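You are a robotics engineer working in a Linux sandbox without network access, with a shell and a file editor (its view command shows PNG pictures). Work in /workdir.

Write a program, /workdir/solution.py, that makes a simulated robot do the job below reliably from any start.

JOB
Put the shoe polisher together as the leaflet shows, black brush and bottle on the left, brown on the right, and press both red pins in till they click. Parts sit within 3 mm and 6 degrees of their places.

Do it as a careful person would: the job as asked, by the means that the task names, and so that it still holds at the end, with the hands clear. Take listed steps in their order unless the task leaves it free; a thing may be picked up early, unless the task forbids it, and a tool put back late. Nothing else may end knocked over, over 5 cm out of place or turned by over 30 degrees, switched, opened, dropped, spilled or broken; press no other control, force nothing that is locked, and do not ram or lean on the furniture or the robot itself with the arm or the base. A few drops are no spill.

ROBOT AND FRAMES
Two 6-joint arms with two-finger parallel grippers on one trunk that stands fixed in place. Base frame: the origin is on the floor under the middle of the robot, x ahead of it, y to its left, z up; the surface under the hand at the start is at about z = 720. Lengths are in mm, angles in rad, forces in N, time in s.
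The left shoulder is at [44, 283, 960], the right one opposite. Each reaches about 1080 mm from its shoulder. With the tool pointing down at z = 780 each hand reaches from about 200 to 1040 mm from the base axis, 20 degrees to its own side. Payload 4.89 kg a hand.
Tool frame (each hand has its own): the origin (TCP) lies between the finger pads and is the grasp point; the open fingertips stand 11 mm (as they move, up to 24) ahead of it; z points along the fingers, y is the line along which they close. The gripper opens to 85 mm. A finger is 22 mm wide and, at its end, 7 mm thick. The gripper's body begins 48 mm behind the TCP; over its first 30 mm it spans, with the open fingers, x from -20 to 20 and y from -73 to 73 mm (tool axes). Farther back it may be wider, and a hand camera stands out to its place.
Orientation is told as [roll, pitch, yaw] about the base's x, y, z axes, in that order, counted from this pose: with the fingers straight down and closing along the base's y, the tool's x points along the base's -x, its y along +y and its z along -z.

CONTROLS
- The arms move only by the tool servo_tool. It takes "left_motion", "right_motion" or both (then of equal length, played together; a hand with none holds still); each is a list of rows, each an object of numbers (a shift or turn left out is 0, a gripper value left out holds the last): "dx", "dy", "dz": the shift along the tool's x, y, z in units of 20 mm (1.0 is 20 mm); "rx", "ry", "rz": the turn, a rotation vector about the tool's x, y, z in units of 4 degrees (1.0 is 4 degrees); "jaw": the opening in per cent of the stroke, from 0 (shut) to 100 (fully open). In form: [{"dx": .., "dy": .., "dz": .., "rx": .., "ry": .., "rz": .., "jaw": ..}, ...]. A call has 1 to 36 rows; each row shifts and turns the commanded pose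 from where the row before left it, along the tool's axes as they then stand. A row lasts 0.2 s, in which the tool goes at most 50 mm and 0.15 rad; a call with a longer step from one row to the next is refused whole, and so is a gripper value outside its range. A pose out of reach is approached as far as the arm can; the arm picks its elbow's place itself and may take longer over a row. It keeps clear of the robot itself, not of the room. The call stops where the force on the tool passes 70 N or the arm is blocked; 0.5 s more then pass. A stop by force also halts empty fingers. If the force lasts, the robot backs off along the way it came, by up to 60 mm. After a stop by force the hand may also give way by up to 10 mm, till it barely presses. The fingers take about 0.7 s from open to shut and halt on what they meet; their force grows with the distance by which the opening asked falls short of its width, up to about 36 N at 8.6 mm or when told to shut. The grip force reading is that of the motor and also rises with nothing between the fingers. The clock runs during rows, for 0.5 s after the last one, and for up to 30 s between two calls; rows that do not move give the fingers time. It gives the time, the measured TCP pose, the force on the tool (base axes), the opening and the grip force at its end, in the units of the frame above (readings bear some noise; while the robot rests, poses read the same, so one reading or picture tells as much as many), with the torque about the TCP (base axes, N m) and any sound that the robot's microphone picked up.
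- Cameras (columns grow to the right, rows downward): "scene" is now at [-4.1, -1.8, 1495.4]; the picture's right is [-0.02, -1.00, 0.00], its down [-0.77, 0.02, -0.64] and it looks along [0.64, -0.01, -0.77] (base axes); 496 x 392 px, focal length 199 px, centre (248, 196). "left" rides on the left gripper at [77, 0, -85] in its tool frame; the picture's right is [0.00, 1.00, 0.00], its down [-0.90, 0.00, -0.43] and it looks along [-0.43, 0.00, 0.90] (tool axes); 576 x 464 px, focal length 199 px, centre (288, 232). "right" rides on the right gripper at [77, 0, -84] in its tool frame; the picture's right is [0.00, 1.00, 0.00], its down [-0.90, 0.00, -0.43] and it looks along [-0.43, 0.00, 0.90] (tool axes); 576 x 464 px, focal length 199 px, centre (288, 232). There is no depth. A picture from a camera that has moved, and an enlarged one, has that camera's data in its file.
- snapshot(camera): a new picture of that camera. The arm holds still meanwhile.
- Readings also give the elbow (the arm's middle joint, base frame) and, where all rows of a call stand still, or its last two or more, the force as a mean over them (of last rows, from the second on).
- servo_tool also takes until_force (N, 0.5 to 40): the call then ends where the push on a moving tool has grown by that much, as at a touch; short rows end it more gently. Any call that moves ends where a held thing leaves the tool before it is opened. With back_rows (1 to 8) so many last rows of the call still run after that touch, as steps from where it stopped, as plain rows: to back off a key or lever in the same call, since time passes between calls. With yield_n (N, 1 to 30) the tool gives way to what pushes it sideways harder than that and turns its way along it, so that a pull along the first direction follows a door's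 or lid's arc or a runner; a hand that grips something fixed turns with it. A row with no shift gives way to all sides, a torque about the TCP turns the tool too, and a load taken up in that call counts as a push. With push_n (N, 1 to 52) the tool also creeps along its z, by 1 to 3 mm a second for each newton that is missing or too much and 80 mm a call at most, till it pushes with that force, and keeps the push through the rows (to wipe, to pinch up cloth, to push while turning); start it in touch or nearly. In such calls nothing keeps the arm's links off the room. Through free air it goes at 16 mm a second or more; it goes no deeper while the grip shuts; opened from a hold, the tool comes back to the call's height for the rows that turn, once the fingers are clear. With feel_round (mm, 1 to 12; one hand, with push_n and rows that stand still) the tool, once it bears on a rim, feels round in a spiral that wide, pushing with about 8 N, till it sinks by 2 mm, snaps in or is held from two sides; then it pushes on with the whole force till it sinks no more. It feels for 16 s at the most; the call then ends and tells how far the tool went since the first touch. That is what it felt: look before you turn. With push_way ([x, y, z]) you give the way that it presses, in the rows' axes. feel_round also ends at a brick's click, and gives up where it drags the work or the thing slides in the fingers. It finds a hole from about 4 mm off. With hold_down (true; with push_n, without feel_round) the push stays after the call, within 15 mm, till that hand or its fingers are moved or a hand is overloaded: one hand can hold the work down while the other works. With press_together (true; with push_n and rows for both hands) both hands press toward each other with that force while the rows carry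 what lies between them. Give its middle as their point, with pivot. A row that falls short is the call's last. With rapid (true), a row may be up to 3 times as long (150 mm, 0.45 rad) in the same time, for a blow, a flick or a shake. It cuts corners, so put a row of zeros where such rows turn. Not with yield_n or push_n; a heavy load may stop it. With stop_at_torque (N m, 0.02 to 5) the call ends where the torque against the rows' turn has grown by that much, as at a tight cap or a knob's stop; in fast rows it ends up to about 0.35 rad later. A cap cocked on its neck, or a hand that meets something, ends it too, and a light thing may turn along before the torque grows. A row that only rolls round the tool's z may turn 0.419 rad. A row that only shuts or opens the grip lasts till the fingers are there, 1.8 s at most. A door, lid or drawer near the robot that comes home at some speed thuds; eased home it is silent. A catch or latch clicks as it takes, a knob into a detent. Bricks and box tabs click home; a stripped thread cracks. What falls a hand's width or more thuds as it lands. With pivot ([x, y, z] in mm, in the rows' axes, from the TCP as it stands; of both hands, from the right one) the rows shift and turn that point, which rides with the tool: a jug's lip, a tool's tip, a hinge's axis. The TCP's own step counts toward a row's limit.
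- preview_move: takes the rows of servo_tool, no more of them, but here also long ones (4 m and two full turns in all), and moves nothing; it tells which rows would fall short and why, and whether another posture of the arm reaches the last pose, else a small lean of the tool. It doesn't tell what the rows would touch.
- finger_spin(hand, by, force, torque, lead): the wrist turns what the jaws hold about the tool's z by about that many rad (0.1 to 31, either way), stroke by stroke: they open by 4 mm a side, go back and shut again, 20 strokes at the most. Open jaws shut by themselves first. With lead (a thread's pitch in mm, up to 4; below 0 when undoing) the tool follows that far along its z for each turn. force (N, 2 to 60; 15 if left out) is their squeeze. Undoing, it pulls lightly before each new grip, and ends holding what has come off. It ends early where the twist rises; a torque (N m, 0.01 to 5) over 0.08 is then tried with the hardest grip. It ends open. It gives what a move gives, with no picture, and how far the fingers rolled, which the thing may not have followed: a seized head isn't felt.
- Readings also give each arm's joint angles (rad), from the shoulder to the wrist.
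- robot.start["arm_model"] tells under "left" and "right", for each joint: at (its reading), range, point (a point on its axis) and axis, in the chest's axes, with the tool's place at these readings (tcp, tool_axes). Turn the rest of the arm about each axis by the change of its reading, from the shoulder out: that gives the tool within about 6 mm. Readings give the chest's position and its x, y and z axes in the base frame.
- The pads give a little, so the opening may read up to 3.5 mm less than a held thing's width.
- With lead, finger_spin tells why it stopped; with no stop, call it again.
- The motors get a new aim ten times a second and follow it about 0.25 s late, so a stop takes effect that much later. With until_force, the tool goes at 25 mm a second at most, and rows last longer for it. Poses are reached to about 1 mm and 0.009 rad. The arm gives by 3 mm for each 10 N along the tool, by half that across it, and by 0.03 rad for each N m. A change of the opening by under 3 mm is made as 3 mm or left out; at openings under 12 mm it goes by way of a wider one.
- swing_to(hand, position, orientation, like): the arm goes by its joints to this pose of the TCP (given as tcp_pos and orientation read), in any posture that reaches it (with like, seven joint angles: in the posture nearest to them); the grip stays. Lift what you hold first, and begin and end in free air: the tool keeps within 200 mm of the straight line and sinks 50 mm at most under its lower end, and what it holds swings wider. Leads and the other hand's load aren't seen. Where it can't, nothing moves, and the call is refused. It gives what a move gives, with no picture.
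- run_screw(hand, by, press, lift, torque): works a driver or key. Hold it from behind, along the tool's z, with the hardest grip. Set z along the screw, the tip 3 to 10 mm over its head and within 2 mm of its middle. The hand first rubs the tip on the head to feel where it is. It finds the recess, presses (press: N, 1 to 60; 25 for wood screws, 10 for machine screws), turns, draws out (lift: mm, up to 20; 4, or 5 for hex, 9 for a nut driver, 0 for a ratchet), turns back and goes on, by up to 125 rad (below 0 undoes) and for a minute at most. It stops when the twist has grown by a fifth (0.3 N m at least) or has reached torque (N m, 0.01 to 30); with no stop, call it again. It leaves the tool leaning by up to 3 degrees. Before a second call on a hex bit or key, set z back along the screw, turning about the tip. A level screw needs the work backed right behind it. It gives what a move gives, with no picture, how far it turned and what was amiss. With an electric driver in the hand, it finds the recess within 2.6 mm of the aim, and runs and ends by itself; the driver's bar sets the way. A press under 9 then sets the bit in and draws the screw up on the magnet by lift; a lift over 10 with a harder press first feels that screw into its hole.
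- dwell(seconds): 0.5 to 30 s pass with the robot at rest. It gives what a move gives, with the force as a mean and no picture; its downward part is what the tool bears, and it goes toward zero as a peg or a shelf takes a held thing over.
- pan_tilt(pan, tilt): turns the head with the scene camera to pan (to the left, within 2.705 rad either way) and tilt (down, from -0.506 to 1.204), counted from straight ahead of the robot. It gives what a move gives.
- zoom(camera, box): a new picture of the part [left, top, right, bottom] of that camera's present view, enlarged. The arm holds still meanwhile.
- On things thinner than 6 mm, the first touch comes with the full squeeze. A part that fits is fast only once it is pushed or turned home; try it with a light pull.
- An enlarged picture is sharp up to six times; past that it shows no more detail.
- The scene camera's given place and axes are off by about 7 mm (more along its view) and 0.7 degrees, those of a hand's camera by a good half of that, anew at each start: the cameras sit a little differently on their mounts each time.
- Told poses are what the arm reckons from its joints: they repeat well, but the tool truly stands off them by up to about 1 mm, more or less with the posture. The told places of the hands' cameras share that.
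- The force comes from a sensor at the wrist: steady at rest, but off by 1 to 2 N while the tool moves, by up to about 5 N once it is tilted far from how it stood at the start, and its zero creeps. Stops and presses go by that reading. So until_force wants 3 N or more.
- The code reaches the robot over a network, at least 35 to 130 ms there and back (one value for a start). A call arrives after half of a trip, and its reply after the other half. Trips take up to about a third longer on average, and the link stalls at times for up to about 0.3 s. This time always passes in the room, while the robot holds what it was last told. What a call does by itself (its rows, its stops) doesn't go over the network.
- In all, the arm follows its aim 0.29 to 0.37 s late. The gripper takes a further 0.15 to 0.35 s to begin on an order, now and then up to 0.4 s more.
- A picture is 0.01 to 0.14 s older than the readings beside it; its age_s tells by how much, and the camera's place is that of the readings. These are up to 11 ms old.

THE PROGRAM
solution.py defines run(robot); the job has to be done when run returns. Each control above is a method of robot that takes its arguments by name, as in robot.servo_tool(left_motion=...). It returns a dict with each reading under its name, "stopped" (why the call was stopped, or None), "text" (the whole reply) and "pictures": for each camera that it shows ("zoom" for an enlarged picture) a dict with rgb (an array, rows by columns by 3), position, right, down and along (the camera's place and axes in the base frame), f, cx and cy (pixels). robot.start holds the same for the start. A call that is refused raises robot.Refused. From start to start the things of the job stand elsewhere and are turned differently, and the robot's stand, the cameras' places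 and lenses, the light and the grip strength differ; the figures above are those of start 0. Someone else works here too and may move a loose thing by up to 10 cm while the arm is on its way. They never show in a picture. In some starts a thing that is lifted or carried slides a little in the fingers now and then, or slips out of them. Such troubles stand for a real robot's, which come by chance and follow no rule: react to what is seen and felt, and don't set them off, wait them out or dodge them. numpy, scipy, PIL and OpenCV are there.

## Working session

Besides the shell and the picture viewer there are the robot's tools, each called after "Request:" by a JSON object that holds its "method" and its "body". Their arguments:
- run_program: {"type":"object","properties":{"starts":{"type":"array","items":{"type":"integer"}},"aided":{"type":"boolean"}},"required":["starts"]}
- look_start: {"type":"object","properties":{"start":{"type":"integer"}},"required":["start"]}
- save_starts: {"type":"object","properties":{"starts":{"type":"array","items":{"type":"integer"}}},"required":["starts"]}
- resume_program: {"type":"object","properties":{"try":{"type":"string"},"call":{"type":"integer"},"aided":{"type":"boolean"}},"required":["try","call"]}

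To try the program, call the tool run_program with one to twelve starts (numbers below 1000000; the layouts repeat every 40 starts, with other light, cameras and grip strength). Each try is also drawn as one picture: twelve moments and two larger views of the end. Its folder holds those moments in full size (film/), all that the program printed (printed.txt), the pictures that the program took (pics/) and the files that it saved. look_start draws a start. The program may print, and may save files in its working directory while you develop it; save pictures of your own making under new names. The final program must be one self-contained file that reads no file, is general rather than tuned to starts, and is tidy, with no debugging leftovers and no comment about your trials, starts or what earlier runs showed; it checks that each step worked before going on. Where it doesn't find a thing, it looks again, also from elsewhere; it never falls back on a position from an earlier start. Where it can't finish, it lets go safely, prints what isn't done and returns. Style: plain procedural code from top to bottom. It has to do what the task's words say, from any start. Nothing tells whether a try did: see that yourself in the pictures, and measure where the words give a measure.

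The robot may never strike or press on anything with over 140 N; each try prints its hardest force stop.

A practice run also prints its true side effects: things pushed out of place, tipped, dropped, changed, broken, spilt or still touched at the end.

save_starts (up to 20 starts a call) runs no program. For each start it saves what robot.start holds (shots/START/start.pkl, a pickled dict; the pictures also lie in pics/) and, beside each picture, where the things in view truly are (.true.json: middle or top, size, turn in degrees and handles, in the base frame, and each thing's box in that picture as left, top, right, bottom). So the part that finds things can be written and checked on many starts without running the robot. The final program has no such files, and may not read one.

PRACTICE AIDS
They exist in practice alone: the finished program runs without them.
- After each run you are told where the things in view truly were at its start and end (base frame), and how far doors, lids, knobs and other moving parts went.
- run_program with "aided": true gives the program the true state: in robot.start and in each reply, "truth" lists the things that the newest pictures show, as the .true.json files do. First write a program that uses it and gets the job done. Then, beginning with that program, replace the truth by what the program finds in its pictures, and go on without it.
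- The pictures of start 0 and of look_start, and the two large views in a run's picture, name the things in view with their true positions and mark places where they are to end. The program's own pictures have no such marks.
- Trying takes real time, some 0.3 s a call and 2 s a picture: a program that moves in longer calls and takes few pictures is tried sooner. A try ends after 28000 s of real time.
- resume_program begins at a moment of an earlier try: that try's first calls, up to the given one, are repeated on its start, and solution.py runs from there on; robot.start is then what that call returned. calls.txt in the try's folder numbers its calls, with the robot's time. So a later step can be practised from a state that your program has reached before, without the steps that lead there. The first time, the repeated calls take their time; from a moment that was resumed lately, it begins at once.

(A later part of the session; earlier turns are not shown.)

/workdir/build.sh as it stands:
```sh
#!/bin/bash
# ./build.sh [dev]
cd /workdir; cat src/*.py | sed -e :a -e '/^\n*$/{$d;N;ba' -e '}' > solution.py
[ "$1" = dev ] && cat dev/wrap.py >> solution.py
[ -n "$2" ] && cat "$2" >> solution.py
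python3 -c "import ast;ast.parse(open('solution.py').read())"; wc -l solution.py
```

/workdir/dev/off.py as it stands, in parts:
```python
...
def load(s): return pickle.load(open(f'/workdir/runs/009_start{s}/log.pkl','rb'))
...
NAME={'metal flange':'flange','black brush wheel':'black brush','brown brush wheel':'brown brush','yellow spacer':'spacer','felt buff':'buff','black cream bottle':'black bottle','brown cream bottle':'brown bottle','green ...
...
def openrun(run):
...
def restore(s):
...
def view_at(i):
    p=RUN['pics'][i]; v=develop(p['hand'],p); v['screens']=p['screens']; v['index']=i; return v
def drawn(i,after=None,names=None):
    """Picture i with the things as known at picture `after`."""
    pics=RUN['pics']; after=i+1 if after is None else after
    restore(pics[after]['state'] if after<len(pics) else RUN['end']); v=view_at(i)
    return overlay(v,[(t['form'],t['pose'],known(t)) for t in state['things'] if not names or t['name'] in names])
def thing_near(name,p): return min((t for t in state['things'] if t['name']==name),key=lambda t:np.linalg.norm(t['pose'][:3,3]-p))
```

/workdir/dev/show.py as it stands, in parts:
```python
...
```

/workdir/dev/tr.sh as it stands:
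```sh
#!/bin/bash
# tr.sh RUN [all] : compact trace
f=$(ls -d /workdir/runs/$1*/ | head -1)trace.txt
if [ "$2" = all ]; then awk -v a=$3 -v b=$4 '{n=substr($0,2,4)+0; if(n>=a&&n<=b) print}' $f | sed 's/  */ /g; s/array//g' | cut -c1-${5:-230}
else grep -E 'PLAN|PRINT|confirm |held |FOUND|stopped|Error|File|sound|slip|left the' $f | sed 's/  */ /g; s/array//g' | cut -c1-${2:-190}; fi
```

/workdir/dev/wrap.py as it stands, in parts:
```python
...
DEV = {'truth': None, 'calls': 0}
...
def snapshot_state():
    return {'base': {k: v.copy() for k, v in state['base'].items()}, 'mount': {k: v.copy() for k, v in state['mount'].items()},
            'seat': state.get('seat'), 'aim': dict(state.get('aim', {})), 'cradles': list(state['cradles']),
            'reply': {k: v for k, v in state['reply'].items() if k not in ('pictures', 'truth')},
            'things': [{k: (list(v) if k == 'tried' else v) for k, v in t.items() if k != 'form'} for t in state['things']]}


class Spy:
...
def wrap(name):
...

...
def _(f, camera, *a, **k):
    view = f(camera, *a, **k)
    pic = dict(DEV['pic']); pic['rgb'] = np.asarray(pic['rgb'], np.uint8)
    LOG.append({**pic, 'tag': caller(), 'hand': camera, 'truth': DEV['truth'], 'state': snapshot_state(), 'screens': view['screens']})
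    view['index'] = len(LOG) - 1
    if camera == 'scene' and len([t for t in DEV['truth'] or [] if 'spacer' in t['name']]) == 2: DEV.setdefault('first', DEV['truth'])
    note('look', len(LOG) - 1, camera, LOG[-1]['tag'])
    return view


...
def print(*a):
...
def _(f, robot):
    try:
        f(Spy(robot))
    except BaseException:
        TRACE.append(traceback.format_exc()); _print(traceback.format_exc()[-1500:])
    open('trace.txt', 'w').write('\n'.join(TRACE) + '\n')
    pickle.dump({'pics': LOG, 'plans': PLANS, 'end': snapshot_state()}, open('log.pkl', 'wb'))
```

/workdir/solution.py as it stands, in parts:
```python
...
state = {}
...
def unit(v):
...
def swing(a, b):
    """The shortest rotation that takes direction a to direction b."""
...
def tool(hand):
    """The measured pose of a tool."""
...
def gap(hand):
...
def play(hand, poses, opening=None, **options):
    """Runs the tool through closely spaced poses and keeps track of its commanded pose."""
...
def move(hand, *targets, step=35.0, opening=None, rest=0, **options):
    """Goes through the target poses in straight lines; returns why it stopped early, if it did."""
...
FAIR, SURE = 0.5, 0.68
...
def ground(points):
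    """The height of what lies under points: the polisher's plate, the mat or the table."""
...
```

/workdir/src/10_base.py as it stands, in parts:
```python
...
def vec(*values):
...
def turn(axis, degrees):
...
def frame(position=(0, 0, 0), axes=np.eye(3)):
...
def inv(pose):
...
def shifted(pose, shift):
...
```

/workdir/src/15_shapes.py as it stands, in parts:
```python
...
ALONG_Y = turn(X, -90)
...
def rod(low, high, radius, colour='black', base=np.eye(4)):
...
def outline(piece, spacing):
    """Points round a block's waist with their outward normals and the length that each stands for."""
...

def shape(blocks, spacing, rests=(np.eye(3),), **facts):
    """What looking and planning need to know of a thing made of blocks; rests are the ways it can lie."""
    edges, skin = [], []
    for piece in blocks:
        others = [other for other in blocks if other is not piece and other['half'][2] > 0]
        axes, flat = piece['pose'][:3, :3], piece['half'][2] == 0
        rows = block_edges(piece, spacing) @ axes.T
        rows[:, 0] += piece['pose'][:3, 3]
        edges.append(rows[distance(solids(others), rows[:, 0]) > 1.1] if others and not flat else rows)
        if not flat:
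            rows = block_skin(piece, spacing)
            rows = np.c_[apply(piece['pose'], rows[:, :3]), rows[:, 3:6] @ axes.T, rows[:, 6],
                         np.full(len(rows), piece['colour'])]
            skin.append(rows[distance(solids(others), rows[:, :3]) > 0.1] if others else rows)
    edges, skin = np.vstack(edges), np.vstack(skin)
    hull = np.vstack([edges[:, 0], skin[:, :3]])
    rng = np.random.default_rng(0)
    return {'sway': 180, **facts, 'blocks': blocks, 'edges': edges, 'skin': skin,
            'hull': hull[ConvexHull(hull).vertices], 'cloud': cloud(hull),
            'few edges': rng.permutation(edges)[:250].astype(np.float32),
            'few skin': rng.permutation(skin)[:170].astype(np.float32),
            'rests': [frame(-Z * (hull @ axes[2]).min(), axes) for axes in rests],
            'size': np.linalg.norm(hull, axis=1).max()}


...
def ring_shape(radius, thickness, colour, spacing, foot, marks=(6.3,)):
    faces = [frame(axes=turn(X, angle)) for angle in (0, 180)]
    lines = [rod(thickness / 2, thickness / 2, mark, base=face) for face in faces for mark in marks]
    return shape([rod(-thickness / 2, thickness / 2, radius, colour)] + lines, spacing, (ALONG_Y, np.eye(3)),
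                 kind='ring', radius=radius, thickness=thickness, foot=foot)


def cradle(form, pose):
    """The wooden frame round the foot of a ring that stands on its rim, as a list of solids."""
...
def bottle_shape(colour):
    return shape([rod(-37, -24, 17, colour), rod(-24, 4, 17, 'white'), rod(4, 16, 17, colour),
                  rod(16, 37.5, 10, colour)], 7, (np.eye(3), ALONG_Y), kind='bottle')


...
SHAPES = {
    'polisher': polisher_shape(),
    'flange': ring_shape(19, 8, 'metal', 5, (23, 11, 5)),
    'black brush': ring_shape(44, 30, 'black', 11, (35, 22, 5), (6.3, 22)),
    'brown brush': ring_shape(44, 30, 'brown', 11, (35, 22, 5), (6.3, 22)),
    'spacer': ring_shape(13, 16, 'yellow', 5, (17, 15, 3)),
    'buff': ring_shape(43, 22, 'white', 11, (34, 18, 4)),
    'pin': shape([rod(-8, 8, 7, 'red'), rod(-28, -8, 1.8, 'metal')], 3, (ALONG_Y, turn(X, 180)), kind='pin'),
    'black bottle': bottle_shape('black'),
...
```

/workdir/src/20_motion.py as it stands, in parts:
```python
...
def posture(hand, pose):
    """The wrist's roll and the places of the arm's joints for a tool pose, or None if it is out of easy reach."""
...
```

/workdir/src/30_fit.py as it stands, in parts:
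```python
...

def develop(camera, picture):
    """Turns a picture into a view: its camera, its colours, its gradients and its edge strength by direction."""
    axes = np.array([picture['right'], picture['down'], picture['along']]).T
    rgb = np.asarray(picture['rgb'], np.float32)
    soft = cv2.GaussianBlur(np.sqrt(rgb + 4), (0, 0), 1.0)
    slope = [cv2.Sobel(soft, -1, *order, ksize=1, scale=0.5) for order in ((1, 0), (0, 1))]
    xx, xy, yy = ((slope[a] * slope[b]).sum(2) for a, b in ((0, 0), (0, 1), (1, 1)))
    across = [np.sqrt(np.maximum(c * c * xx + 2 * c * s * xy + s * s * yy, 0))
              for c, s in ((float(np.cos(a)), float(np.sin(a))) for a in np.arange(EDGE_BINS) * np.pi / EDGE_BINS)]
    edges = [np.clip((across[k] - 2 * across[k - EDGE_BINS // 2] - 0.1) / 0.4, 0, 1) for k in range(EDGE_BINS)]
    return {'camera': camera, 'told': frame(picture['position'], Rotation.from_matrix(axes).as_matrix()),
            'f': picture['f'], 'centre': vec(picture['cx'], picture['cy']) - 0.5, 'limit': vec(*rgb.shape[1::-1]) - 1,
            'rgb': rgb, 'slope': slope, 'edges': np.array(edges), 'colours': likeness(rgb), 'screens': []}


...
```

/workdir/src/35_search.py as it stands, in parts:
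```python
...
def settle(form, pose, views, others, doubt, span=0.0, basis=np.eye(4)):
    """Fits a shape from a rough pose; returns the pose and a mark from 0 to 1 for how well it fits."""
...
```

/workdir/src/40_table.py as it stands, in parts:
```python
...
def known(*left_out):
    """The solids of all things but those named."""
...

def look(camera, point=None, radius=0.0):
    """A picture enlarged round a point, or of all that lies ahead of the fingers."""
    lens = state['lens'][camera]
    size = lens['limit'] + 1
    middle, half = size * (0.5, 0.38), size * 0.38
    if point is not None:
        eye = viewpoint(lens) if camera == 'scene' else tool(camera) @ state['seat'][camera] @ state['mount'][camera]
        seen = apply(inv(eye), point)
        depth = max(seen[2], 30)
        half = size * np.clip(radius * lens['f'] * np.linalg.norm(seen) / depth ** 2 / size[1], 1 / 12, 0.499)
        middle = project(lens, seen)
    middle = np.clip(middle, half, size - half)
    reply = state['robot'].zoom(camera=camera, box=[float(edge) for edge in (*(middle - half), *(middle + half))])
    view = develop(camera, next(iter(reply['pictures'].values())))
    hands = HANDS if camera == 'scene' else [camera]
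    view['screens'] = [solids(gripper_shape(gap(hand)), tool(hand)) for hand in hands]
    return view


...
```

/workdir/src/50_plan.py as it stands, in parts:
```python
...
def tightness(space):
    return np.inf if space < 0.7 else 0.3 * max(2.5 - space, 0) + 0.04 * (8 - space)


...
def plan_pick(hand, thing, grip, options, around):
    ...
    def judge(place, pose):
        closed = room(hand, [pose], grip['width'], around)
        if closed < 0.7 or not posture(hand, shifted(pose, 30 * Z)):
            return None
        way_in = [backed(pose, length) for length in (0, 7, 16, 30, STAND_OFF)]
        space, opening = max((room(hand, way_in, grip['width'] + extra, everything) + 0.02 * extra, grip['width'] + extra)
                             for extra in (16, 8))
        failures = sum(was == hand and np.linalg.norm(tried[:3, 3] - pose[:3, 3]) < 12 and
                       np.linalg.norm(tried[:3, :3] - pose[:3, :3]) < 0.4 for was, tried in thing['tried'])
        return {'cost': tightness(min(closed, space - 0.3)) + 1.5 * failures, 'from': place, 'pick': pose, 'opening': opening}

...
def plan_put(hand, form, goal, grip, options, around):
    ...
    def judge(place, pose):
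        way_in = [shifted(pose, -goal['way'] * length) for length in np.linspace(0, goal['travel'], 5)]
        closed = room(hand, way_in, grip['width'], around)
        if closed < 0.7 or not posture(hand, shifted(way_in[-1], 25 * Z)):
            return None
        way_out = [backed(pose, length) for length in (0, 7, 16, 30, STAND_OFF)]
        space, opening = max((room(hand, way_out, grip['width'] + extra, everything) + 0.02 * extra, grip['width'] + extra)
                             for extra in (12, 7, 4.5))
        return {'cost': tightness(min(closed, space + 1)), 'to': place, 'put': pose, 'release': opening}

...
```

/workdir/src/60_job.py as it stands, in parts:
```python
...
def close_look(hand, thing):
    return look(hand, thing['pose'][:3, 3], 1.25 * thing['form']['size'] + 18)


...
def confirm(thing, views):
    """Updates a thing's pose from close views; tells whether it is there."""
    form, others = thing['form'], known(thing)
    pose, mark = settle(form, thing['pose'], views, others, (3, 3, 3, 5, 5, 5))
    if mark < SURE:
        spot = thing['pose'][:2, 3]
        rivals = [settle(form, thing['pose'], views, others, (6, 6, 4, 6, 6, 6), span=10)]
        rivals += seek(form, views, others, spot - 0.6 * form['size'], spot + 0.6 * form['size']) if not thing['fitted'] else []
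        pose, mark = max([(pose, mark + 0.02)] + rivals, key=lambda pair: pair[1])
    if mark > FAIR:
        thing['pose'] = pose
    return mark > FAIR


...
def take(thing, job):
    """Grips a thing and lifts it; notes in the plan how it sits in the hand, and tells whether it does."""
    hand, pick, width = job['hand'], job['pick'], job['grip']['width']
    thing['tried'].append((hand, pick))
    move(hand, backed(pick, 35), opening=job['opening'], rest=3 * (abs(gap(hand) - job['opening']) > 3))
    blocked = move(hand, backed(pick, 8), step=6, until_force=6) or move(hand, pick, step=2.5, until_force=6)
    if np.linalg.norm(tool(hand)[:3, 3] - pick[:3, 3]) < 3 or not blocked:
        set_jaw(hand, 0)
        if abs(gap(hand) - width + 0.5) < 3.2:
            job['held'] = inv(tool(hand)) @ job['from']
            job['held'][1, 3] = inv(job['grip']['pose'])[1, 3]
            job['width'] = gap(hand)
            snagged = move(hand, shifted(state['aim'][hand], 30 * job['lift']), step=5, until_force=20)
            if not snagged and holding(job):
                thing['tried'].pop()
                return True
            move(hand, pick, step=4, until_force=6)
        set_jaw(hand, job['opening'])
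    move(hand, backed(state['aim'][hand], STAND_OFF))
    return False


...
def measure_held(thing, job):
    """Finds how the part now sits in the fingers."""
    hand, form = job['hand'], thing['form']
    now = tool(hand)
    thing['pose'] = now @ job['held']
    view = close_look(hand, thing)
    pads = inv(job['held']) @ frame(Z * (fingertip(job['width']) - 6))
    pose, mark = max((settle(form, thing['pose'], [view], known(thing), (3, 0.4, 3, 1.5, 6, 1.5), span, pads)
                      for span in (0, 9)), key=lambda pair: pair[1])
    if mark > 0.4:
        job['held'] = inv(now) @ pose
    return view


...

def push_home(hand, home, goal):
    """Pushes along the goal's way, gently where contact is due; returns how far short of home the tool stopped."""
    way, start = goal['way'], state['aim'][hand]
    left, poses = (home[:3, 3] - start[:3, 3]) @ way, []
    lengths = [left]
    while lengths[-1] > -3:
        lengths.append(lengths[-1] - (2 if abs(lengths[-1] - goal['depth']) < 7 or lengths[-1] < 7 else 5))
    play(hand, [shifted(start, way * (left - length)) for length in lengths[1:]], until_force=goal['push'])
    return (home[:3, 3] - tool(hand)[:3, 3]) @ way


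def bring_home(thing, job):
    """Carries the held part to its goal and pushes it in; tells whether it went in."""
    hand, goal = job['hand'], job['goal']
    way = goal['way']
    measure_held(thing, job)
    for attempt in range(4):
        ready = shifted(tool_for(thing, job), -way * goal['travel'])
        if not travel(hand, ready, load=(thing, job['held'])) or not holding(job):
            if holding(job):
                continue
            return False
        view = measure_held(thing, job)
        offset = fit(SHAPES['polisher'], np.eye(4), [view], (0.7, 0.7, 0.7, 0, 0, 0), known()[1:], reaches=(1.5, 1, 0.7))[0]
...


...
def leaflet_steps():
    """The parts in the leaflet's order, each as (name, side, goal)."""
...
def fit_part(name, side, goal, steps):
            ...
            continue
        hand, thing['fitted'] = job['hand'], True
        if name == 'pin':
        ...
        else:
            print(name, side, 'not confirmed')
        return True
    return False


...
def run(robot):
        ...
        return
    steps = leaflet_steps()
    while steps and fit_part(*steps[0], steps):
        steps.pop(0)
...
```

View /workdir/v/a.png

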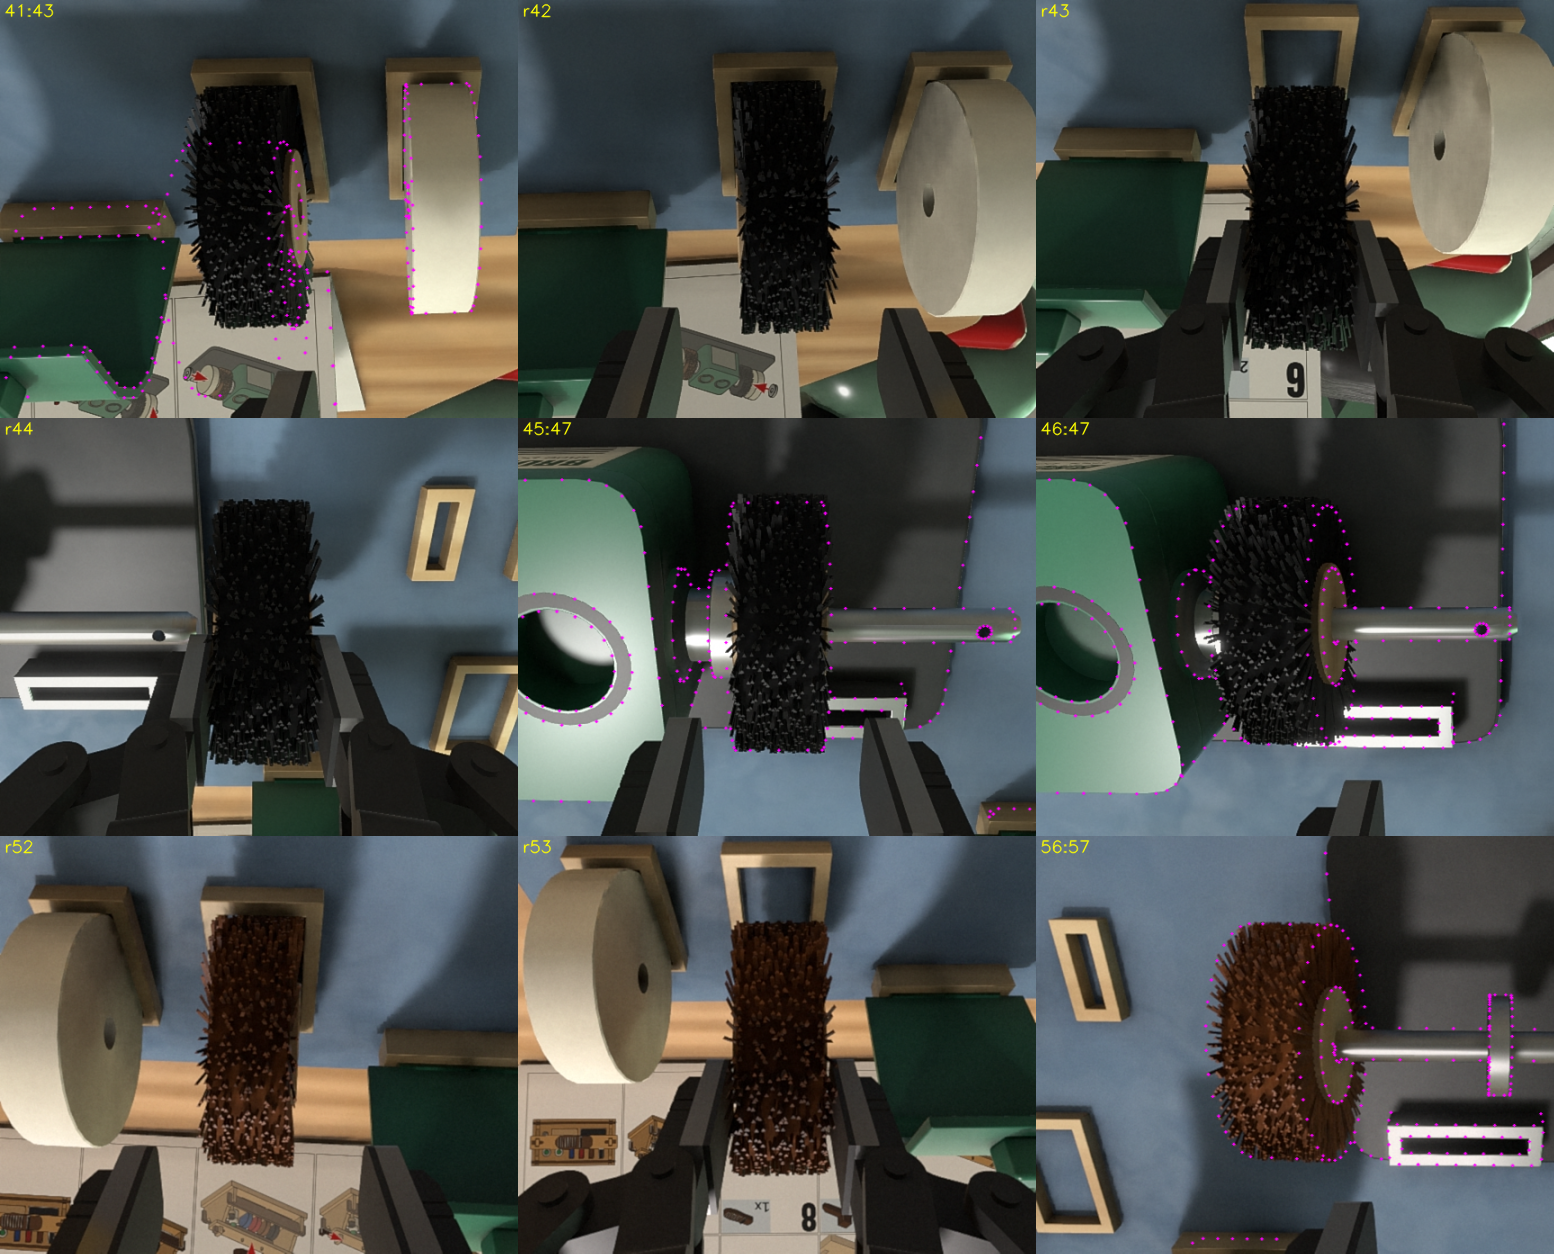

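```bash
cd /workdir; head -5 runs/012_start2/calls.txt | cut -c1-200; sed -n 84,86p runs/012_start2/calls.txt | cut -c1-200; cat > dev/t_dbg.py <<'E'
exec(open('/workdir/dev/off.py').read())
openrun('012'); P=RUN['pics']; M=vec(700,-70,729)
def tpose(i,name,near):
    T=[t for t in P[i]['truth'] if NAME.get(t['name'])==name]; t=min(T,key=lambda t:np.linalg.norm(vec(*t['centre'])-M-near)); return frame(vec(*t['centre'])-M,ALONG_Y)
def mk(r,th,col,sp,hub):
    faces = [frame(axes=turn(X, angle)) for angle in (0, 180)]
    f=shape([rod(-th/2,th/2,r,col)],sp,(ALONG_Y,),kind='ring',radius=45,thickness=30,foot=(35,22,5))
    g=shape([rod(-15,15,r,col)]+[rod(15,15,m,base=fa) for fa in faces for m in (6.3,22)],hub,(ALONG_Y,),kind='ring',radius=45,thickness=30,foot=(35,22,5))
    e=g['edges']; e=e[np.linalg.norm(e[:,0,:2],axis=1)<30]
    f['edges']=np.vstack([f['edges'],e]); return f
rng=np.random.default_rng(0)
for r,th,sp,hub in ((44,30,11,11),(45,30,11,11),(45,30,11,3),(45.5,30,11,3),(46,30,11,3),(45.5,28,11,3),(45.5,30,11,1.5)):
    out=f'{r} {th} {sp} {hub}: '
    for name,col,idx,near in (('black brush','black',[41,42],(95,335,43)),('brown brush','brown',[51,52],(95,-335,43)),('black brush','black',[43],(95,335,73)),('black brush','black',[44],(0,200,66)),('brown brush','brown',[53],(95,-335,73)),('brown brush','brown',[54],(0,-200,66))):
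        restore(P[idx[-1]]['state']); V=[view_at(i) for i in idx]; T=tpose(idx[-1],name,vec(*near)); f=mk(r,th,col,sp,hub); th_=thing_near(name,T[:3,3]); E=[]
        for k in range(4):
            s=shifted(T,rng.normal(0,2,3)*(1,0.3,len(idx)==1))
            p,m=settle(f,s,V,known(th_),(3,1,0.3 if len(idx)==2 else 3,.5,.5,.5),basis=inv(s)@frame(s[:3,3])); E.append((p-T)[[0,2],3])
        out+=f' {np.mean(E,0).round(1)}±{np.std(E,0).max():.1f}'
    print(out)
E
OMP_NUM_THREADS=1 timeout 300 python3 dev/t_dbg.py
```

```text
1 3.7 s servo_tool
2 7.1 s servo_tool
3 8.2 s pan_tilt
4 8.3 s snapshot
5 8.4 s zoom
84 158.3 s servo_tool
85 160.0 s servo_tool
86 161.2 s servo_tool
44 30 11 11:  [ 1.2 -0. ]±0.1 [-1.8  0.1]±2.5 [ 1.8 -1. ]±0.6 [1.3 0.7]±1.9 [ 1.7 -0.6]±2.5 [-0.1 -0.4]±2.6
45 30 11 11:  [-0.1 -0. ]±2.4 [-0.2  0.1]±0.1 [1.6 0. ]±1.8 [0.  0.6]±3.1 [ 1.9 -1.4]±0.7 [ 0.1 -0.5]±2.7
45 30 11 3:  [ 1.3 -0. ]±0.0 [-0.6  0.1]±0.6 [ 3.4 -1.4]±1.0 [ 1.4 -2.4]±1.2 [ 2.8 -1.1]±0.9 [ 1.9 -1.8]±0.1
45.5 30 11 3:  [ 1.6 -0.1]±0.1 [-0.5  0. ]±0.1 [1.8 0.3]±1.5 [ 2. -1.]±2.0 [ 2.9 -2.1]±0.8 [ 2.1 -4.3]±1.8
46 30 11 3:  [-0.2  0. ]±2.1 [-2.7  0. ]±3.9 [3.  0.4]±1.6 [ 2.1 -0.5]±2.7 [ 2.2 -0.2]±2.4 [ 2.9 -3. ]±2.1
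45.5 28 11 3:  [ 0.4 -0.1]±2.0 [-0.3 -0.1]±0.0 [ 1.2 -0.5]±1.6 [1.7 0. ]±2.6 [ 2.3 -1.4]±1.4 [-1.1 -0.2]±1.9
45.5 30 11 1.5:  [ 1.6 -0.1]±0.0 [-0.6  0.2]±0.0 [2.  0.1]±2.5 [ 1.9 -2.5]±2.9 [ 2.4 -0.2]±2.8 [-0.2 -0.6]±2.7
```

```bash
cd /workdir; python3 - <<'E'
s=open('dev/t_dbg.py').read()
s=s.replace("rng=np.random","""def small(i,k):
    p=dict(P[i]); p['rgb']=cv2.resize(p['rgb'],None,fx=k,fy=k,interpolation=cv2.INTER_AREA); p['f']*=k; p['cx']*=k; p['cy']*=k
    v=develop(p['hand'],p); v['screens']=p['screens']; return v
rng=np.random""")
s=s.replace("for r,th,sp,hub in ((44,30,11,11),(45,30,11,11),(45,30,11,3),(45.5,30,11,3),(46,30,11,3),(45.5,28,11,3),(45.5,30,11,1.5)):","for r,th,sp,hub,K in ((44,30,8,8,.25),(45,30,8,8,.25),(45,28,8,8,.25),(45,30,4,4,.25),(44.5,30,4,4,.25),(44.5,30,4,4,.125),(45,30,4,4,.125),(44.5,28,4,4,.1875)):")
s=s.replace("V=[view_at(i) for i in idx]","V=[small(i,K) for i in idx]").replace("{hub}: ","{hub} {K}: ")
open('dev/t_dbg.py','w').write(s)
E
OMP_NUM_THREADS=1 timeout 300 python3 dev/t_dbg.py
```

```text
44 30 8 8 0.25:  [ 1.2 -0. ]±0.2 [-0.2  0.1]±0.2 [ 3.  -0.2]±2.5 [1.4 0.6]±2.1 [ 0.9 -0.3]±1.1 [0.3 0.6]±0.2
45 30 8 8 0.25:  [ 0.9 -0.1]±0.1 [-0.5  0. ]±0.2 [0.5 1.3]±1.7 [-0.4  0.7]±3.0 [ 2.  -1.3]±0.5 [ 1.5 -1.4]±0.2
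45 28 8 8 0.25:  [ 0.8 -0.1]±0.1 [-0.5  0. ]±0.2 [ 2.6 -0.3]±0.6 [ 1.6 -1.9]±0.3 [ 1.9 -1.3]±0.3 [ 1.5 -1.2]±0.2
45 30 4 4 0.25:  [ 1.1 -0.2]±0.2 [-0.4  0. ]±0.1 [2.7 0.3]±2.9 [ 1.7 -2.7]±0.7 [ 2.8 -1.8]±0.6 [ 2.2 -3.4]±2.0
44.5 30 4 4 0.25:  [ 1.1 -0.1]±0.1 [-0.8  0.1]±1.3 [2.6 0. ]±2.6 [ 1.  -1.7]±0.6 [ 1.5 -1. ]±0.6 [ 1.2 -0.8]±0.4
44.5 30 4 4 0.125:  [ 0.5 -0.1]±0.4 [-0.4  0. ]±0.3 [ 3.  -0.8]±0.9 [ 1.6 -2.4]±0.4 [ 3.3 -2.6]±2.5 [ 0.9 -0.1]±0.4
45 30 4 4 0.125:  [ 0.8 -0.2]±0.5 [-0.8 -0. ]±0.1 [ 2.5 -0. ]±1.8 [ 2.  -2.3]±1.8 [ 2.1 -0.9]±1.8 [1.6 0.2]±2.5
44.5 28 4 4 0.1875:  [ 0.7 -0. ]±0.1 [-0.3  0.1]±0.3 [3.2 0.6]±2.3 [ 1.1 -1.5]±0.7 [ 1.6 -1.3]±0.3 [ 1.1 -0.6]±0.2
```

```bash
cd /workdir; python3 - <<'E'
def sub(p,*pairs):
    s=open(p).read()
    for a,b in pairs:
        assert a in s,(p,a); s=s.replace(a,b)
    open(p,'w').write(s)
open('dev/sub.py','w').write('''def sub(p,*pairs):
    s=open(p).read()
    for a,b in pairs:
        assert s.count(a)==1,(p,s.count(a),a); s=s.replace(a,b)
    open(p,'w').write(s)
def swap(p,start,end,new):
    s=open(p).read(); a=s.index(start); b=s.index(end,a) if end else len(s)
    open(p,'w').write(s[:a]+new+s[b:])
''')
exec(open('dev/sub.py').read())
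sub('src/30_fit.py',("def develop(camera, picture):","def develop(camera, picture, scale=1.0):"),
 ("rgb = np.asarray(picture['rgb'], np.float32)","rgb = cv2.resize(np.asarray(picture['rgb'], np.float32), None, fx=scale, fy=scale, interpolation=cv2.INTER_AREA)"),
 ("""'f': picture['f'], 'centre': vec(picture['cx'], picture['cy']) - 0.5, 'limit': vec(*rgb.shape[1::-1]) - 1,
            'rgb': rgb,""","""'f': scale * picture['f'], 'centre': scale * vec(picture['cx'], picture['cy']) - 0.5,
            'limit': vec(*rgb.shape[1::-1]) - 1, 'rgb': rgb,"""))
sub('src/40_table.py',("def look(camera, point=None, radius=0.0):","def look(camera, point=None, radius=0.0, scale=1.0):"),
 ("view = develop(camera, next(iter(reply['pictures'].values())))","view = develop(camera, next(iter(reply['pictures'].values())), scale)"))
sub('src/15_shapes.py',("ring_shape(44, 30, 'black', 11,","ring_shape(44.5, 30, 'black', 8,"),("ring_shape(44, 30, 'brown', 11,","ring_shape(44.5, 30, 'brown', 8,"))
p='src/60_job.py'
sub(p,("    return look(hand, thing['pose'][:3, 3], 1.25 * thing['form']['size'] + 18)",
'''    """An enlarged view of a thing; a coarse one of a brush, in which the bristles merge into one outline."""
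    return look(hand, thing['pose'][:3, 3], 1.25 * thing['form']['size'] + 18, 0.25 if 'brush' in thing['name'] else 1.0)'''),
("""    if mark > FAIR:
        thing['pose'] = pose
    return mark > FAIR""","""    if mark > FAIR and cradle(form, pose):
        level = swing(pose[:3, 2], unit(pose[:3, 2] * (1, 1, 0))) @ pose[:3, :3]
        pose = frame((*pose[:2, 3], ground(pose[:3, 3]) + 0.97 * form['radius']), level)
        pose = settle(form, pose, views, others, (3, 3, 0.15, 1, 1, 4), basis=frame(axes=level.T))[0]
    if mark > FAIR:
        thing['pose'] = pose
    return mark > FAIR"""),
("""            job['held'] = inv(tool(hand)) @ job['from']
            job['held'][1, 3] = inv(job['grip']['pose'])[1, 3]
            job['width'] = gap(hand)
""","""            planned, found = inv(job['grip']['pose']), inv(tool(hand)) @ job['from']
            job['held'] = shifted(planned, (found - planned)[:3, 3] * (1, 0, 1))
            job['width'] = gap(hand)
"""),
("(3, 0.4, 3, 1.5, 6, 1.5), span, pads)","(2, 0.2, 2, 0.3, 6, 0.3), span, pads)"),
("""    if mark > 0.4:
        job['held']""","""    if mark > 0.4 and ('brush' not in thing['name'] or np.linalg.norm(pose[:3, 3] - thing['pose'][:3, 3]) > 4):
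        job['held']"""))
swap(p,"def push_home(","def bring_home(",'''def push_home(hand, home, goal):
    """Pushes along the goal's way, easing any side load; returns how far short of home the tool stopped."""
    way = goal['way']
    for firmness in (1, 1, 1.5, 2):
        start = state['aim'][hand]
        lengths = [(home[:3, 3] - start[:3, 3]) @ way]
        while lengths[-1] > -3:
            lengths.append(lengths[-1] - (2 if abs(lengths[-1] - goal['depth']) < 7 or lengths[-1] < 7 else 5))
        play(hand, [shifted(start, way * (lengths[0] - length)) for length in lengths[1:]],
             until_force=firmness * goal['push'])
        short = (home[:3, 3] - tool(hand)[:3, 3]) @ way
        if not 1.5 < short < goal['depth'] - 6:
            break
        force = vec(*state['reply'][hand + '_contact_force'])
        move(hand, shifted(state['aim'][hand], 0.25 * (force - way * (way @ force))))
    return short


''')
sub(p,("        hand, thing['fitted'] = job['hand'], True","        hand, thing['fitted'] = job['hand'], len(steps)"),
("""    steps = leaflet_steps()
    while steps""","""    assemble(leaflet_steps())


def assemble(steps):
    while steps"""))
sub('dev/wrap.py',("'seat': state.get('seat'),","'seat': state.get('seat'), 'calls': DEV['calls'], 'M': DEV.get('M'),\n            'lens': {k: {n: v[n] for n in ('camera', 'told', 'f', 'centre', 'limit')} for k, v in state['lens'].items()},"),
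 ("'screens': view['screens']})","'screens': view['screens'], 'scale': view['f'] / pic['f']})"))
sub('dev/off.py',("v=develop(p['hand'],p); v['screens']=p['screens']; v['index']=i","v=develop(p['hand'],p,p.get('scale',1.0)); v['screens']=p['screens']; v['index']=i"),
 ("v=view_at(i)\n    return overlay","v=develop(pics[i]['hand'],pics[i]); v['screens']=pics[i]['screens']\n    return overlay"))
E
cat > dev/resume.py <<'E'
"""resume.py RUN PLAN [extra.py]: builds solution.py so that it goes on from that plan of that run; prints the call number."""
import sys, pickle, glob, base64, zlib, subprocess
d=glob.glob(f'/workdir/runs/{sys.argv[1]}*/')[0]
s=pickle.load(open(d+'log.pkl','rb'))['plans'][int(sys.argv[2])]
blob=base64.b64encode(zlib.compress(pickle.dumps(s))).decode()
open('/workdir/v/resume_part.py','w').write(f'''
import base64, zlib
def resumed(robot):
    s = pickle.loads(zlib.decompress(base64.b64decode("{blob}")))
    state.clear(); state.update(s); state.update(robot=robot, reply=robot.start, heard='')
    state['things'] = [dict(t, form=SHAPES[t['name']]) for t in s['things']]
    DEV['calls'] = s['calls']
    if s['M'] is not None: DEV['M'] = s['M']
    go()
def go():
    assemble(leaflet_steps()[sum(bool(t['fitted']) for t in state['things']):])
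MAIN = resumed
'''+(open(sys.argv[3]).read() if len(sys.argv)>3 else ''))
subprocess.run(['/workdir/build.sh','dev','/workdir/v/resume_part.py']); print(d,'call',s['calls'])
E
python3 - <<'E'
exec(open('/workdir/dev/sub.py').read())
sub('/workdir/dev/wrap.py',("        f(Spy(robot))","        globals().get('MAIN', f)(Spy(robot))"))
E
./build.sh dev
```

```text
1692 solution.py
```

Request:
{"method": "run_program", "body": {"starts": [2], "aided": true}}

```text
start 2: the program ran to its end; ended at 384 s after 215 calls; force stops 0; side effects: none; picture: runs/013_start2/film.png
truly, at the start (base frame, mm): metal flange middle [685.0, 220.0, 747.0], turned 0.0 degrees; black brush wheel middle [795.0, 265.0, 772.0], turned 0.0 degrees; yellow spacer middle [685.0, 320.0, 742.0], turned 180.0 degrees; felt buff middle [795.0, 332.0, 771.0], turned 0.0 degrees; metal flange middle [685.0, 270.0, 747.0], turned 0.0 degrees; green splash guard middle [819.0, 173.0, 789.0], turned -90.0 degrees; black cream bottle middle [529.0, 171.0, 766.0], turned 147.0 degrees; metal flange middle [685.0, -360.0, 747.0], turned 0.0 degrees; brown brush wheel middle [795.0, -405.0, 772.0], turned 0.0 degrees; yellow spacer middle [685.0, -460.0, 742.0], turned 180.0 degrees; felt buff middle [795.0, -472.0, 771.0], turned 0.0 degrees; metal flange middle [685.0, -410.0, 747.0], turned 0.0 degrees; green splash guard middle [819.0, -313.0, 789.0], turned -90.0 degrees; brown cream bottle middle [645.0, -299.0, 766.0], turned -48.0 degrees; red locking pin middle [597.0, 330.0, 736.0], turned -81.0 degrees; red locking pin middle [604.0, -384.0, 736.0], turned 151.0 degrees
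truly, at the end (base frame, mm): metal flange middle [700.0, 8.0, 795.0], turned 180.0 degrees; black brush wheel middle [700.0, 27.0, 795.0], turned 180.0 degrees; yellow spacer middle [700.0, 51.0, 795.0], turned 0.0 degrees; felt buff middle [700.0, 70.0, 795.0], turned 180.0 degrees; metal flange middle [685.0, 270.0, 747.0], turned 0.0 degrees; green splash guard middle [819.0, 173.0, 789.0], turned -90.0 degrees; black cream bottle middle [529.0, 171.0, 766.0], turned 147.0 degrees; metal flange middle [700.0, -148.0, 795.0], turned 180.0 degrees; brown brush wheel middle [700.0, -167.0, 795.0], turned 180.0 degrees; yellow spacer middle [700.0, -190.0, 795.0], turned 180.0 degrees; felt buff middle [795.0, -472.0, 771.0], turned 0.0 degrees; metal flange middle [685.0, -410.0, 747.0], turned 0.0 degrees; green splash guard middle [819.0, -313.0, 789.0], turned -90.0 degrees; brown cream bottle middle [543.0, -310.0, 766.0], turned -48.0 degrees; red locking pin middle [595.0, 330.0, 736.0], turned -170.0 degrees; red locking pin middle [604.0, -386.0, 736.0], turned -119.0 degrees
flange 1 off by [0.8 1.1]
flange -1 off by [0.5 1.1]
black brush 1 not confirmed
brown brush -1 off by [2.1 1.1]
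```

```bash
cd /workdir; dev/tr.sh 013 175 | grep -v 'Not done' | sed 's/stopped in row.*//' | tail -n +8
```

```text
[ 71 130.2] PRINT flange 1 off by [0.8 1.1]
[ 71 130.2] PLAN 1 0.3s ('flange', ([ -15.1, -290.2, 18.1])) ('right', 'cost 0.5 lean 1/0 to', ([ 0., -78., 66.]), 'grip', ([ 0. , 0. , 18.3]), 52.86, 48.86)
[ 76 141.4] confirm flange [35, 36] True mark 0.80 [ -14.9 -289.9 18.4] moved [0.2 0.3 0.3] axis [ 0. -100. -1.] (truth-est [-0.1 -0.1 -0.4] tilt 90)
[ 82 150.0] held flange change [-0.9 0.1 1.3] [ 0. -0.1 -0. ] (truth-est [-0.2 -1.2 1.6] tilt 90)
[ 84 152.8] held flange change [0. 0. 0.] [0. 0. 0.] (truth-est [-0.6 -0.9 1.3] tilt 90)
[ 92 167.6] confirm flange [39, 40] True mark 0.63 [ 0.2 -77.9 65.5] moved [-0. -1.1 0.7] axis [ -1. 100. 2.] (truth-est [-0.2 -0.1 0.5] tilt 90)
[ 92 167.6] PRINT flange -1 off by [0.5 1.1]
[ 92 167.6] PLAN 2 0.1s ('black brush', ([ 94.8, 334.8, 44. ])) ('left', 'cost 0.9 lean 30/0 to', ([ 0., 97., 66.]), 'grip', ([ 0., 0., 45.]), 46, 37)
[ 97 177.8] confirm black brush [41, 42] True mark 0.61 [ 95.5 333.9 43.2] moved [ 0.7 -0.9 -0.9] axis [ 0. 100. 0.] (truth-est [-0.5 1.1 -0.2] tilt 90)
[ 103 188.1] held black brush change [0. 0. 0.] [0. 0. 0.] (truth-est [-0.5 0.5 0. ] tilt 91)
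[ 105 191.8] held black brush change [0. 0. 0.] [0. 0. 0.] (truth-est [-0.5 0.7 0.1] tilt 91)
[ 107 199.6] l push_home<bring_home<transfer 28 rows until=10.0 p [ -0.4 96.5 110. ] miss [-0. 4.4 -0.4] F [-0.9, 3.3, -1.1] gap 30.1 
[ 113 205.5] confirm black brush [45, 46] False mark 0.46 [-0.3 96.9 65.5] moved [0. 0. 0.] axis [ -0. -100. -1.] (truth-est [0.3 0.1 0.5] tilt 90)
[ 113 205.5] PRINT black brush 1 not confirmed
[ 113 205.5] PLAN 3 0.4s ('brown bottle', ([ -54.8, -229.5, 37.4])) ('right', 'cost -0.1 lean 1/0 to', ([-155., -240., 37.]), 'grip', ([ 0. , 0. , 19.7]), 49.5, 45.5)
[ 118 216.1] confirm brown bottle [47, 48] True mark 0.83 [ -54.3 -228.9 36.8] moved [ 0.5 0.6 -0.7] axis [ -1. -0. 100.] (truth-est [-0.7 -0.1 0.2] tilt 0)
[ 124 224.5] held brown bottle change [-1.1 0.3 0.8] [ 0. 0.3 -0. ] (truth-est [-2.2 -0.5 1.6] tilt 0)
[ 126 226.3] held brown bottle change [-0. 0.2 0.1] [ 0. 0.1 -0. ] (truth-est [-2.3 -1.4 1.8] tilt 0)
[ 128 229.8] r push_home<bring_home<transfer 8 rows until=5 p [-155.5 -240.5 56.6] miss [0.3 0.1 3.4] F [0.0, 0.5, 0.3] gap 33.9 
[ 131 234.0] PLAN 4 0.0s ('brown brush', ([ 94.6, -334.2, 44.6])) ('right', 'cost 0.9 lean 30/0 to', ([ 0., -97., 66.]), 'grip', ([ 0., 0., 45.]), 46, 37)
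[ 135 238.9] confirm brown brush [51, 52] True mark 0.66 [ 95.2 -335.7 43.2] moved [ 0.6 -1.5 -1.4] axis [ 5. 100. 1.] (truth-est [-0.2 0.7 -0.2] tilt 90)
[ 141 247.3] held brown brush change [0. 0. 0.] [0. 0. 0.] (truth-est [ 0. 0.8 -0.3] tilt 90)
[ 143 251.0] held brown brush change [0. 0. 0.] [0. 0. 0.] (truth-est [-0.6 0.9 0.5] tilt 90)
[ 145 258.6] r push_home<bring_home<transfer 28 rows until=10.0 p [ -0.5 -97.9 110.5] miss [ 0.1 -5.3 -0.4] F [0.1, -1.6, -0.8] gap 30.1 
[ 151 264.5] confirm brown brush [55, 56] True mark 0.59 [ -0.4 -99. 65.6] moved [-0.5 -0.9 0. ] axis [ -2. -100. 1.] (truth-est [0.4 2. 0.4] tilt 90)
[ 151 264.5] PRINT brown brush -1 off by [2.1 1.1]
[ 151 264.5] PLAN 5 2.3s ('spacer', ([-14.6, 390.3, 12.3])) ('left', 'cost 1.1 lean 1/0 to', ([ 0., 120., 66.]), 'grip', ([-11. , 0. , 21.4]), 41.22, 37.22)
[ 156 277.5] confirm spacer [57, 58] True mark 0.95 [-14.7 390.5 12.6] moved [-0.1 0.2 0.3] axis [ 2. -100. -0.] (truth-est [-0.3 -0.5 0.4] tilt 90)
[ 162 287.1] held spacer change [-1.6 -0.1 1.1] [ 0. -0.9 0. ] (truth-est [-0.9 1.3 1.4] tilt 90)
[ 164 290.5] held spacer change [-0. -0.1 0. ] [ 0. 0.2 -0. ] (truth-est [-0.3 0.7 1.2] tilt 91)
[ 166 296.9] l push_home<bring_home<transfer 22 rows until=10.0 p [ 0.1 130.7 88.3] miss [-0. 3.6 -1. ] F [0.1, 3.4, -3.3] gap 25.2 
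[ 172 302.9] confirm spacer [61, 62] True mark 0.93 [ 0.1 120.3 66. ] moved [0.2 1.4 1. ] axis [ 0. 100. -2.] (truth-est [-0.1 -0.3 0. ] tilt 90)
[ 172 302.9] PRINT spacer 1 off by [0.3 1.3]
[ 172 302.9] PLAN 6 2.6s ('spacer', ([ -15.2, -389.4, 11.9])) ('right', 'cost 1.4 lean 2/0 to', ([ 0., -120., 66.]), 'grip', ([-11. , 0. , 21.4]), 41.22, 37.22)
[ 177 316.2] confirm spacer [63, 64] True mark 1.00 [ -14.7 -389.8 12.5] moved [ 0.5 -0.4 0.7] axis [ -0. -100. -1.] (truth-est [-0.3 -0.2 0.5] tilt 90)
[ 183 326.6] held spacer change [-1.7 0.2 1.5] [-0. -0.1 -0. ] (truth-est [-0.8 -1.9 1.9] tilt 90)
[ 185 330.0] held spacer change [ 0.2 0.3 -0.3] [-0. 0.2 -0.1] (truth-est [-0.4 -1.9 1.6] tilt 89)
[ 193 343.2] confirm spacer [67, 68] True mark 0.97 [ 0.2 -119.7 65.5] moved [-0.5 -0.9 0.5] axis [ 0. 100. 2.] (truth-est [-0.2 -0.3 0.5] tilt 90)
[ 193 343.2] PRINT spacer -1 off by [0.6 1.4]
[ 193 343.2] PLAN 7 0.1s ('buff', ([ 95.2, 402.1, 41.7])) ('left', 'cost 0.4 lean 0/0 to', ([ 0., 139., 66.]), 'grip', ([ 0. , 0. , 40.6]), 38, 26.5)
[ 198 353.4] confirm buff [69, 70] True mark 0.93 [ 95.2 401.9 41.7] moved [ 0. -0.2 0. ] axis [ 0. 100. -0.] (truth-est [-0.2 0.1 0.3] tilt 90)
[ 204 361.6] held buff change [-0.1 0.1 0.7] [ 0. -0.1 0. ] (truth-est [-0.1 -0.3 0.3] tilt 89)
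[ 206 365.8] held buff change [ 0.2 0.1 -0.1] [ 0.1 0.3 -0.1] (truth-est [-0.2 0.4 0.5] tilt 90)
[ 208 371.8] l push_home<bring_home<transfer 18 rows until=10.0 p [ -0.3 138.8 107.3] miss [-0.2 3.5 -0.1] F [0.2, 2.7, -5.7] gap 22.0 
[ 214 377.8] confirm buff [73, 74] True mark 0.94 [ -0.3 139.8 65.1] moved [-0.1 0.8 -0.7] axis [ -0. -100. -0.] (truth-est [0.3 0.2 0.9] tilt 90)
[ 214 377.8] PRINT buff 1 off by [1.2 0.1]
[ 214 377.8] PLAN 8 1.4s None None
```

```bash
cd /workdir; cat > dev/t_dbg.py <<'E'
exec(open('/workdir/dev/off.py').read())
openrun('013'); P=RUN['pics']
idx=[i for i,p in enumerate(P) if p['tag'].startswith('measure_held') and not P[i-1]['tag'].startswith('measure_held')]
for crease,smooth in ((0,0),(0.3,0),(0.5,0),(0.2,0.2),(0.3,0.1)):
    out=f'{crease} {smooth}:'
    for i in idx:
        restore(P[i]['state']); v=view_at(i); h=P[i]['hand']; T=tool(h)
        th=min(state['things'],key=lambda t:np.linalg.norm(t['pose'][:3,3]-T[:3,3]))
        if 'brush' in th['name']: continue
        f=dict(th['form']); e=f['edges'].copy(); d=(e[:,2]*e[:,3]).sum(1)
        e[:,0]-=(e[:,2]+e[:,3])*np.where(d>0.999,0,np.where(d>0.8,smooth/2,crease))[:,None]; f['edges']=e
        p,m=settle(f,th['pose'],[v],known(th),(3,0.3,3,0.3,6,0.3),0,inv(th['pose'])@T)
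        out+=f" {th['name'][:3]} {((inv(T)@p)-(inv(T)@th['pose']))[[0,2],3].round(1)}"
    print(out)
E
OMP_NUM_THREADS=1 timeout 300 python3 dev/t_dbg.py
```

```text
0 0:
0.3 0:
0.5 0:
0.2 0.2:
0.3 0.1:
```

```bash
cd /workdir; sed -i "s/p\['tag'\].startswith('measure_held') and not P\[i-1\]\['tag'\].startswith('measure_held')/'measure_held' in p['tag'] and 'measure_held' not in P[i-1]['tag']/" dev/t_dbg.py; OMP_NUM_THREADS=1 timeout 300 python3 dev/t_dbg.py
```

```text
0 0: fla [-1.2  0.9] fla [-1.   1.5] bro [-1.2  0.9] spa [-1.7  1.2] spa [-1.9  1.9] buf [-0.3  1.2]
0.3 0: fla [-0.4 -0.2] fla [-0.4  0.7] bro [-0.6 -0.2] spa [-0.1 -0.8] spa [-0.2 -0.3] buf [ 0.6 -0.5]
0.5 0: fla [-0.7  0.3] fla [-0.4  0.7] bro [-1.3 -0. ] spa [-0.9  0.3] spa [-0.7  0.5] buf [0. 0.]
0.2 0.2: fla [-0.6  0.1] fla [-0.3  0.6] bro [-0.4 -0.1] spa [-0.6 -0.2] spa [-0.8  0.5] buf [ 0.4 -0.3]
0.3 0.1: fla [-0.3 -0.3] fla [-0.3  0.5] bro [-0.5 -0.3] spa [-0.1 -0.7] spa [-0.2 -0.2] buf [ 0.7 -0.6]
```

```bash
cd /workdir; python3 - <<'E'
exec(open('dev/sub.py').read())
sub('src/15_shapes.py',("def shape(blocks, spacing, rests=(np.eye(3),), **facts):","def shape(blocks, spacing, rests=(np.eye(3),), bevel=0.0, **facts):"),
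("    hull = np.vstack([edges[:, 0], skin[:, :3]])\n","    hull = np.vstack([edges[:, 0], skin[:, :3]])\n    edges[:, 0] -= bevel * (edges[:, 2] + edges[:, 3]) * ((edges[:, 2] * edges[:, 3]).sum(1) < 0.5)[:, None]\n"),
("spacing, (ALONG_Y, np.eye(3)),\n","spacing, (ALONG_Y, np.eye(3)), 0.25,\n"),
("7, (np.eye(3), ALONG_Y), kind='bottle')","7, (np.eye(3), ALONG_Y), 0.25, kind='bottle')"),
("(ALONG_Y, turn(X, 180)), kind='pin')","(ALONG_Y, turn(X, 180)), 0.25, kind='pin')"))
sub('src/50_plan.py',("return np.inf if space < 0.7 else 0.3 * max(2.5 - space, 0) + 0.04 * (8 - space)","return np.inf if space < -1 else 4 * max(0.7 - space, 0) + 0.3 * max(2.5 - space, 0) + 0.04 * (8 - space)"),
("if closed < 0.7 or not posture(hand, shifted(pose, 30 * Z)):","if closed < -1 or not posture(hand, shifted(pose, 30 * Z)):"),
("if closed < 0.7 or not posture(hand, shifted(way_in[-1], 25 * Z)):","if closed < -1 or not posture(hand, shifted(way_in[-1], 25 * Z)):"))
sub('src/60_job.py',("""            print(name, side, 'not confirmed')
""","""            print(name, side, 'not confirmed')
        if thing['form']['kind'] == 'ring':
            thing['pose'] = goal['pose']
"""))
E
cat > v/x.py <<'E'
_go = go
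def go():
    for t in state['things']:
        if t['fitted']: t['pose'] = leaflet_steps()[16 - t['fitted']][2]['pose']
    _go()
E
python3 dev/resume.py 013 8 v/x.py
```

```text
1712 solution.py
/workdir/runs/013_start2/ call 214
```

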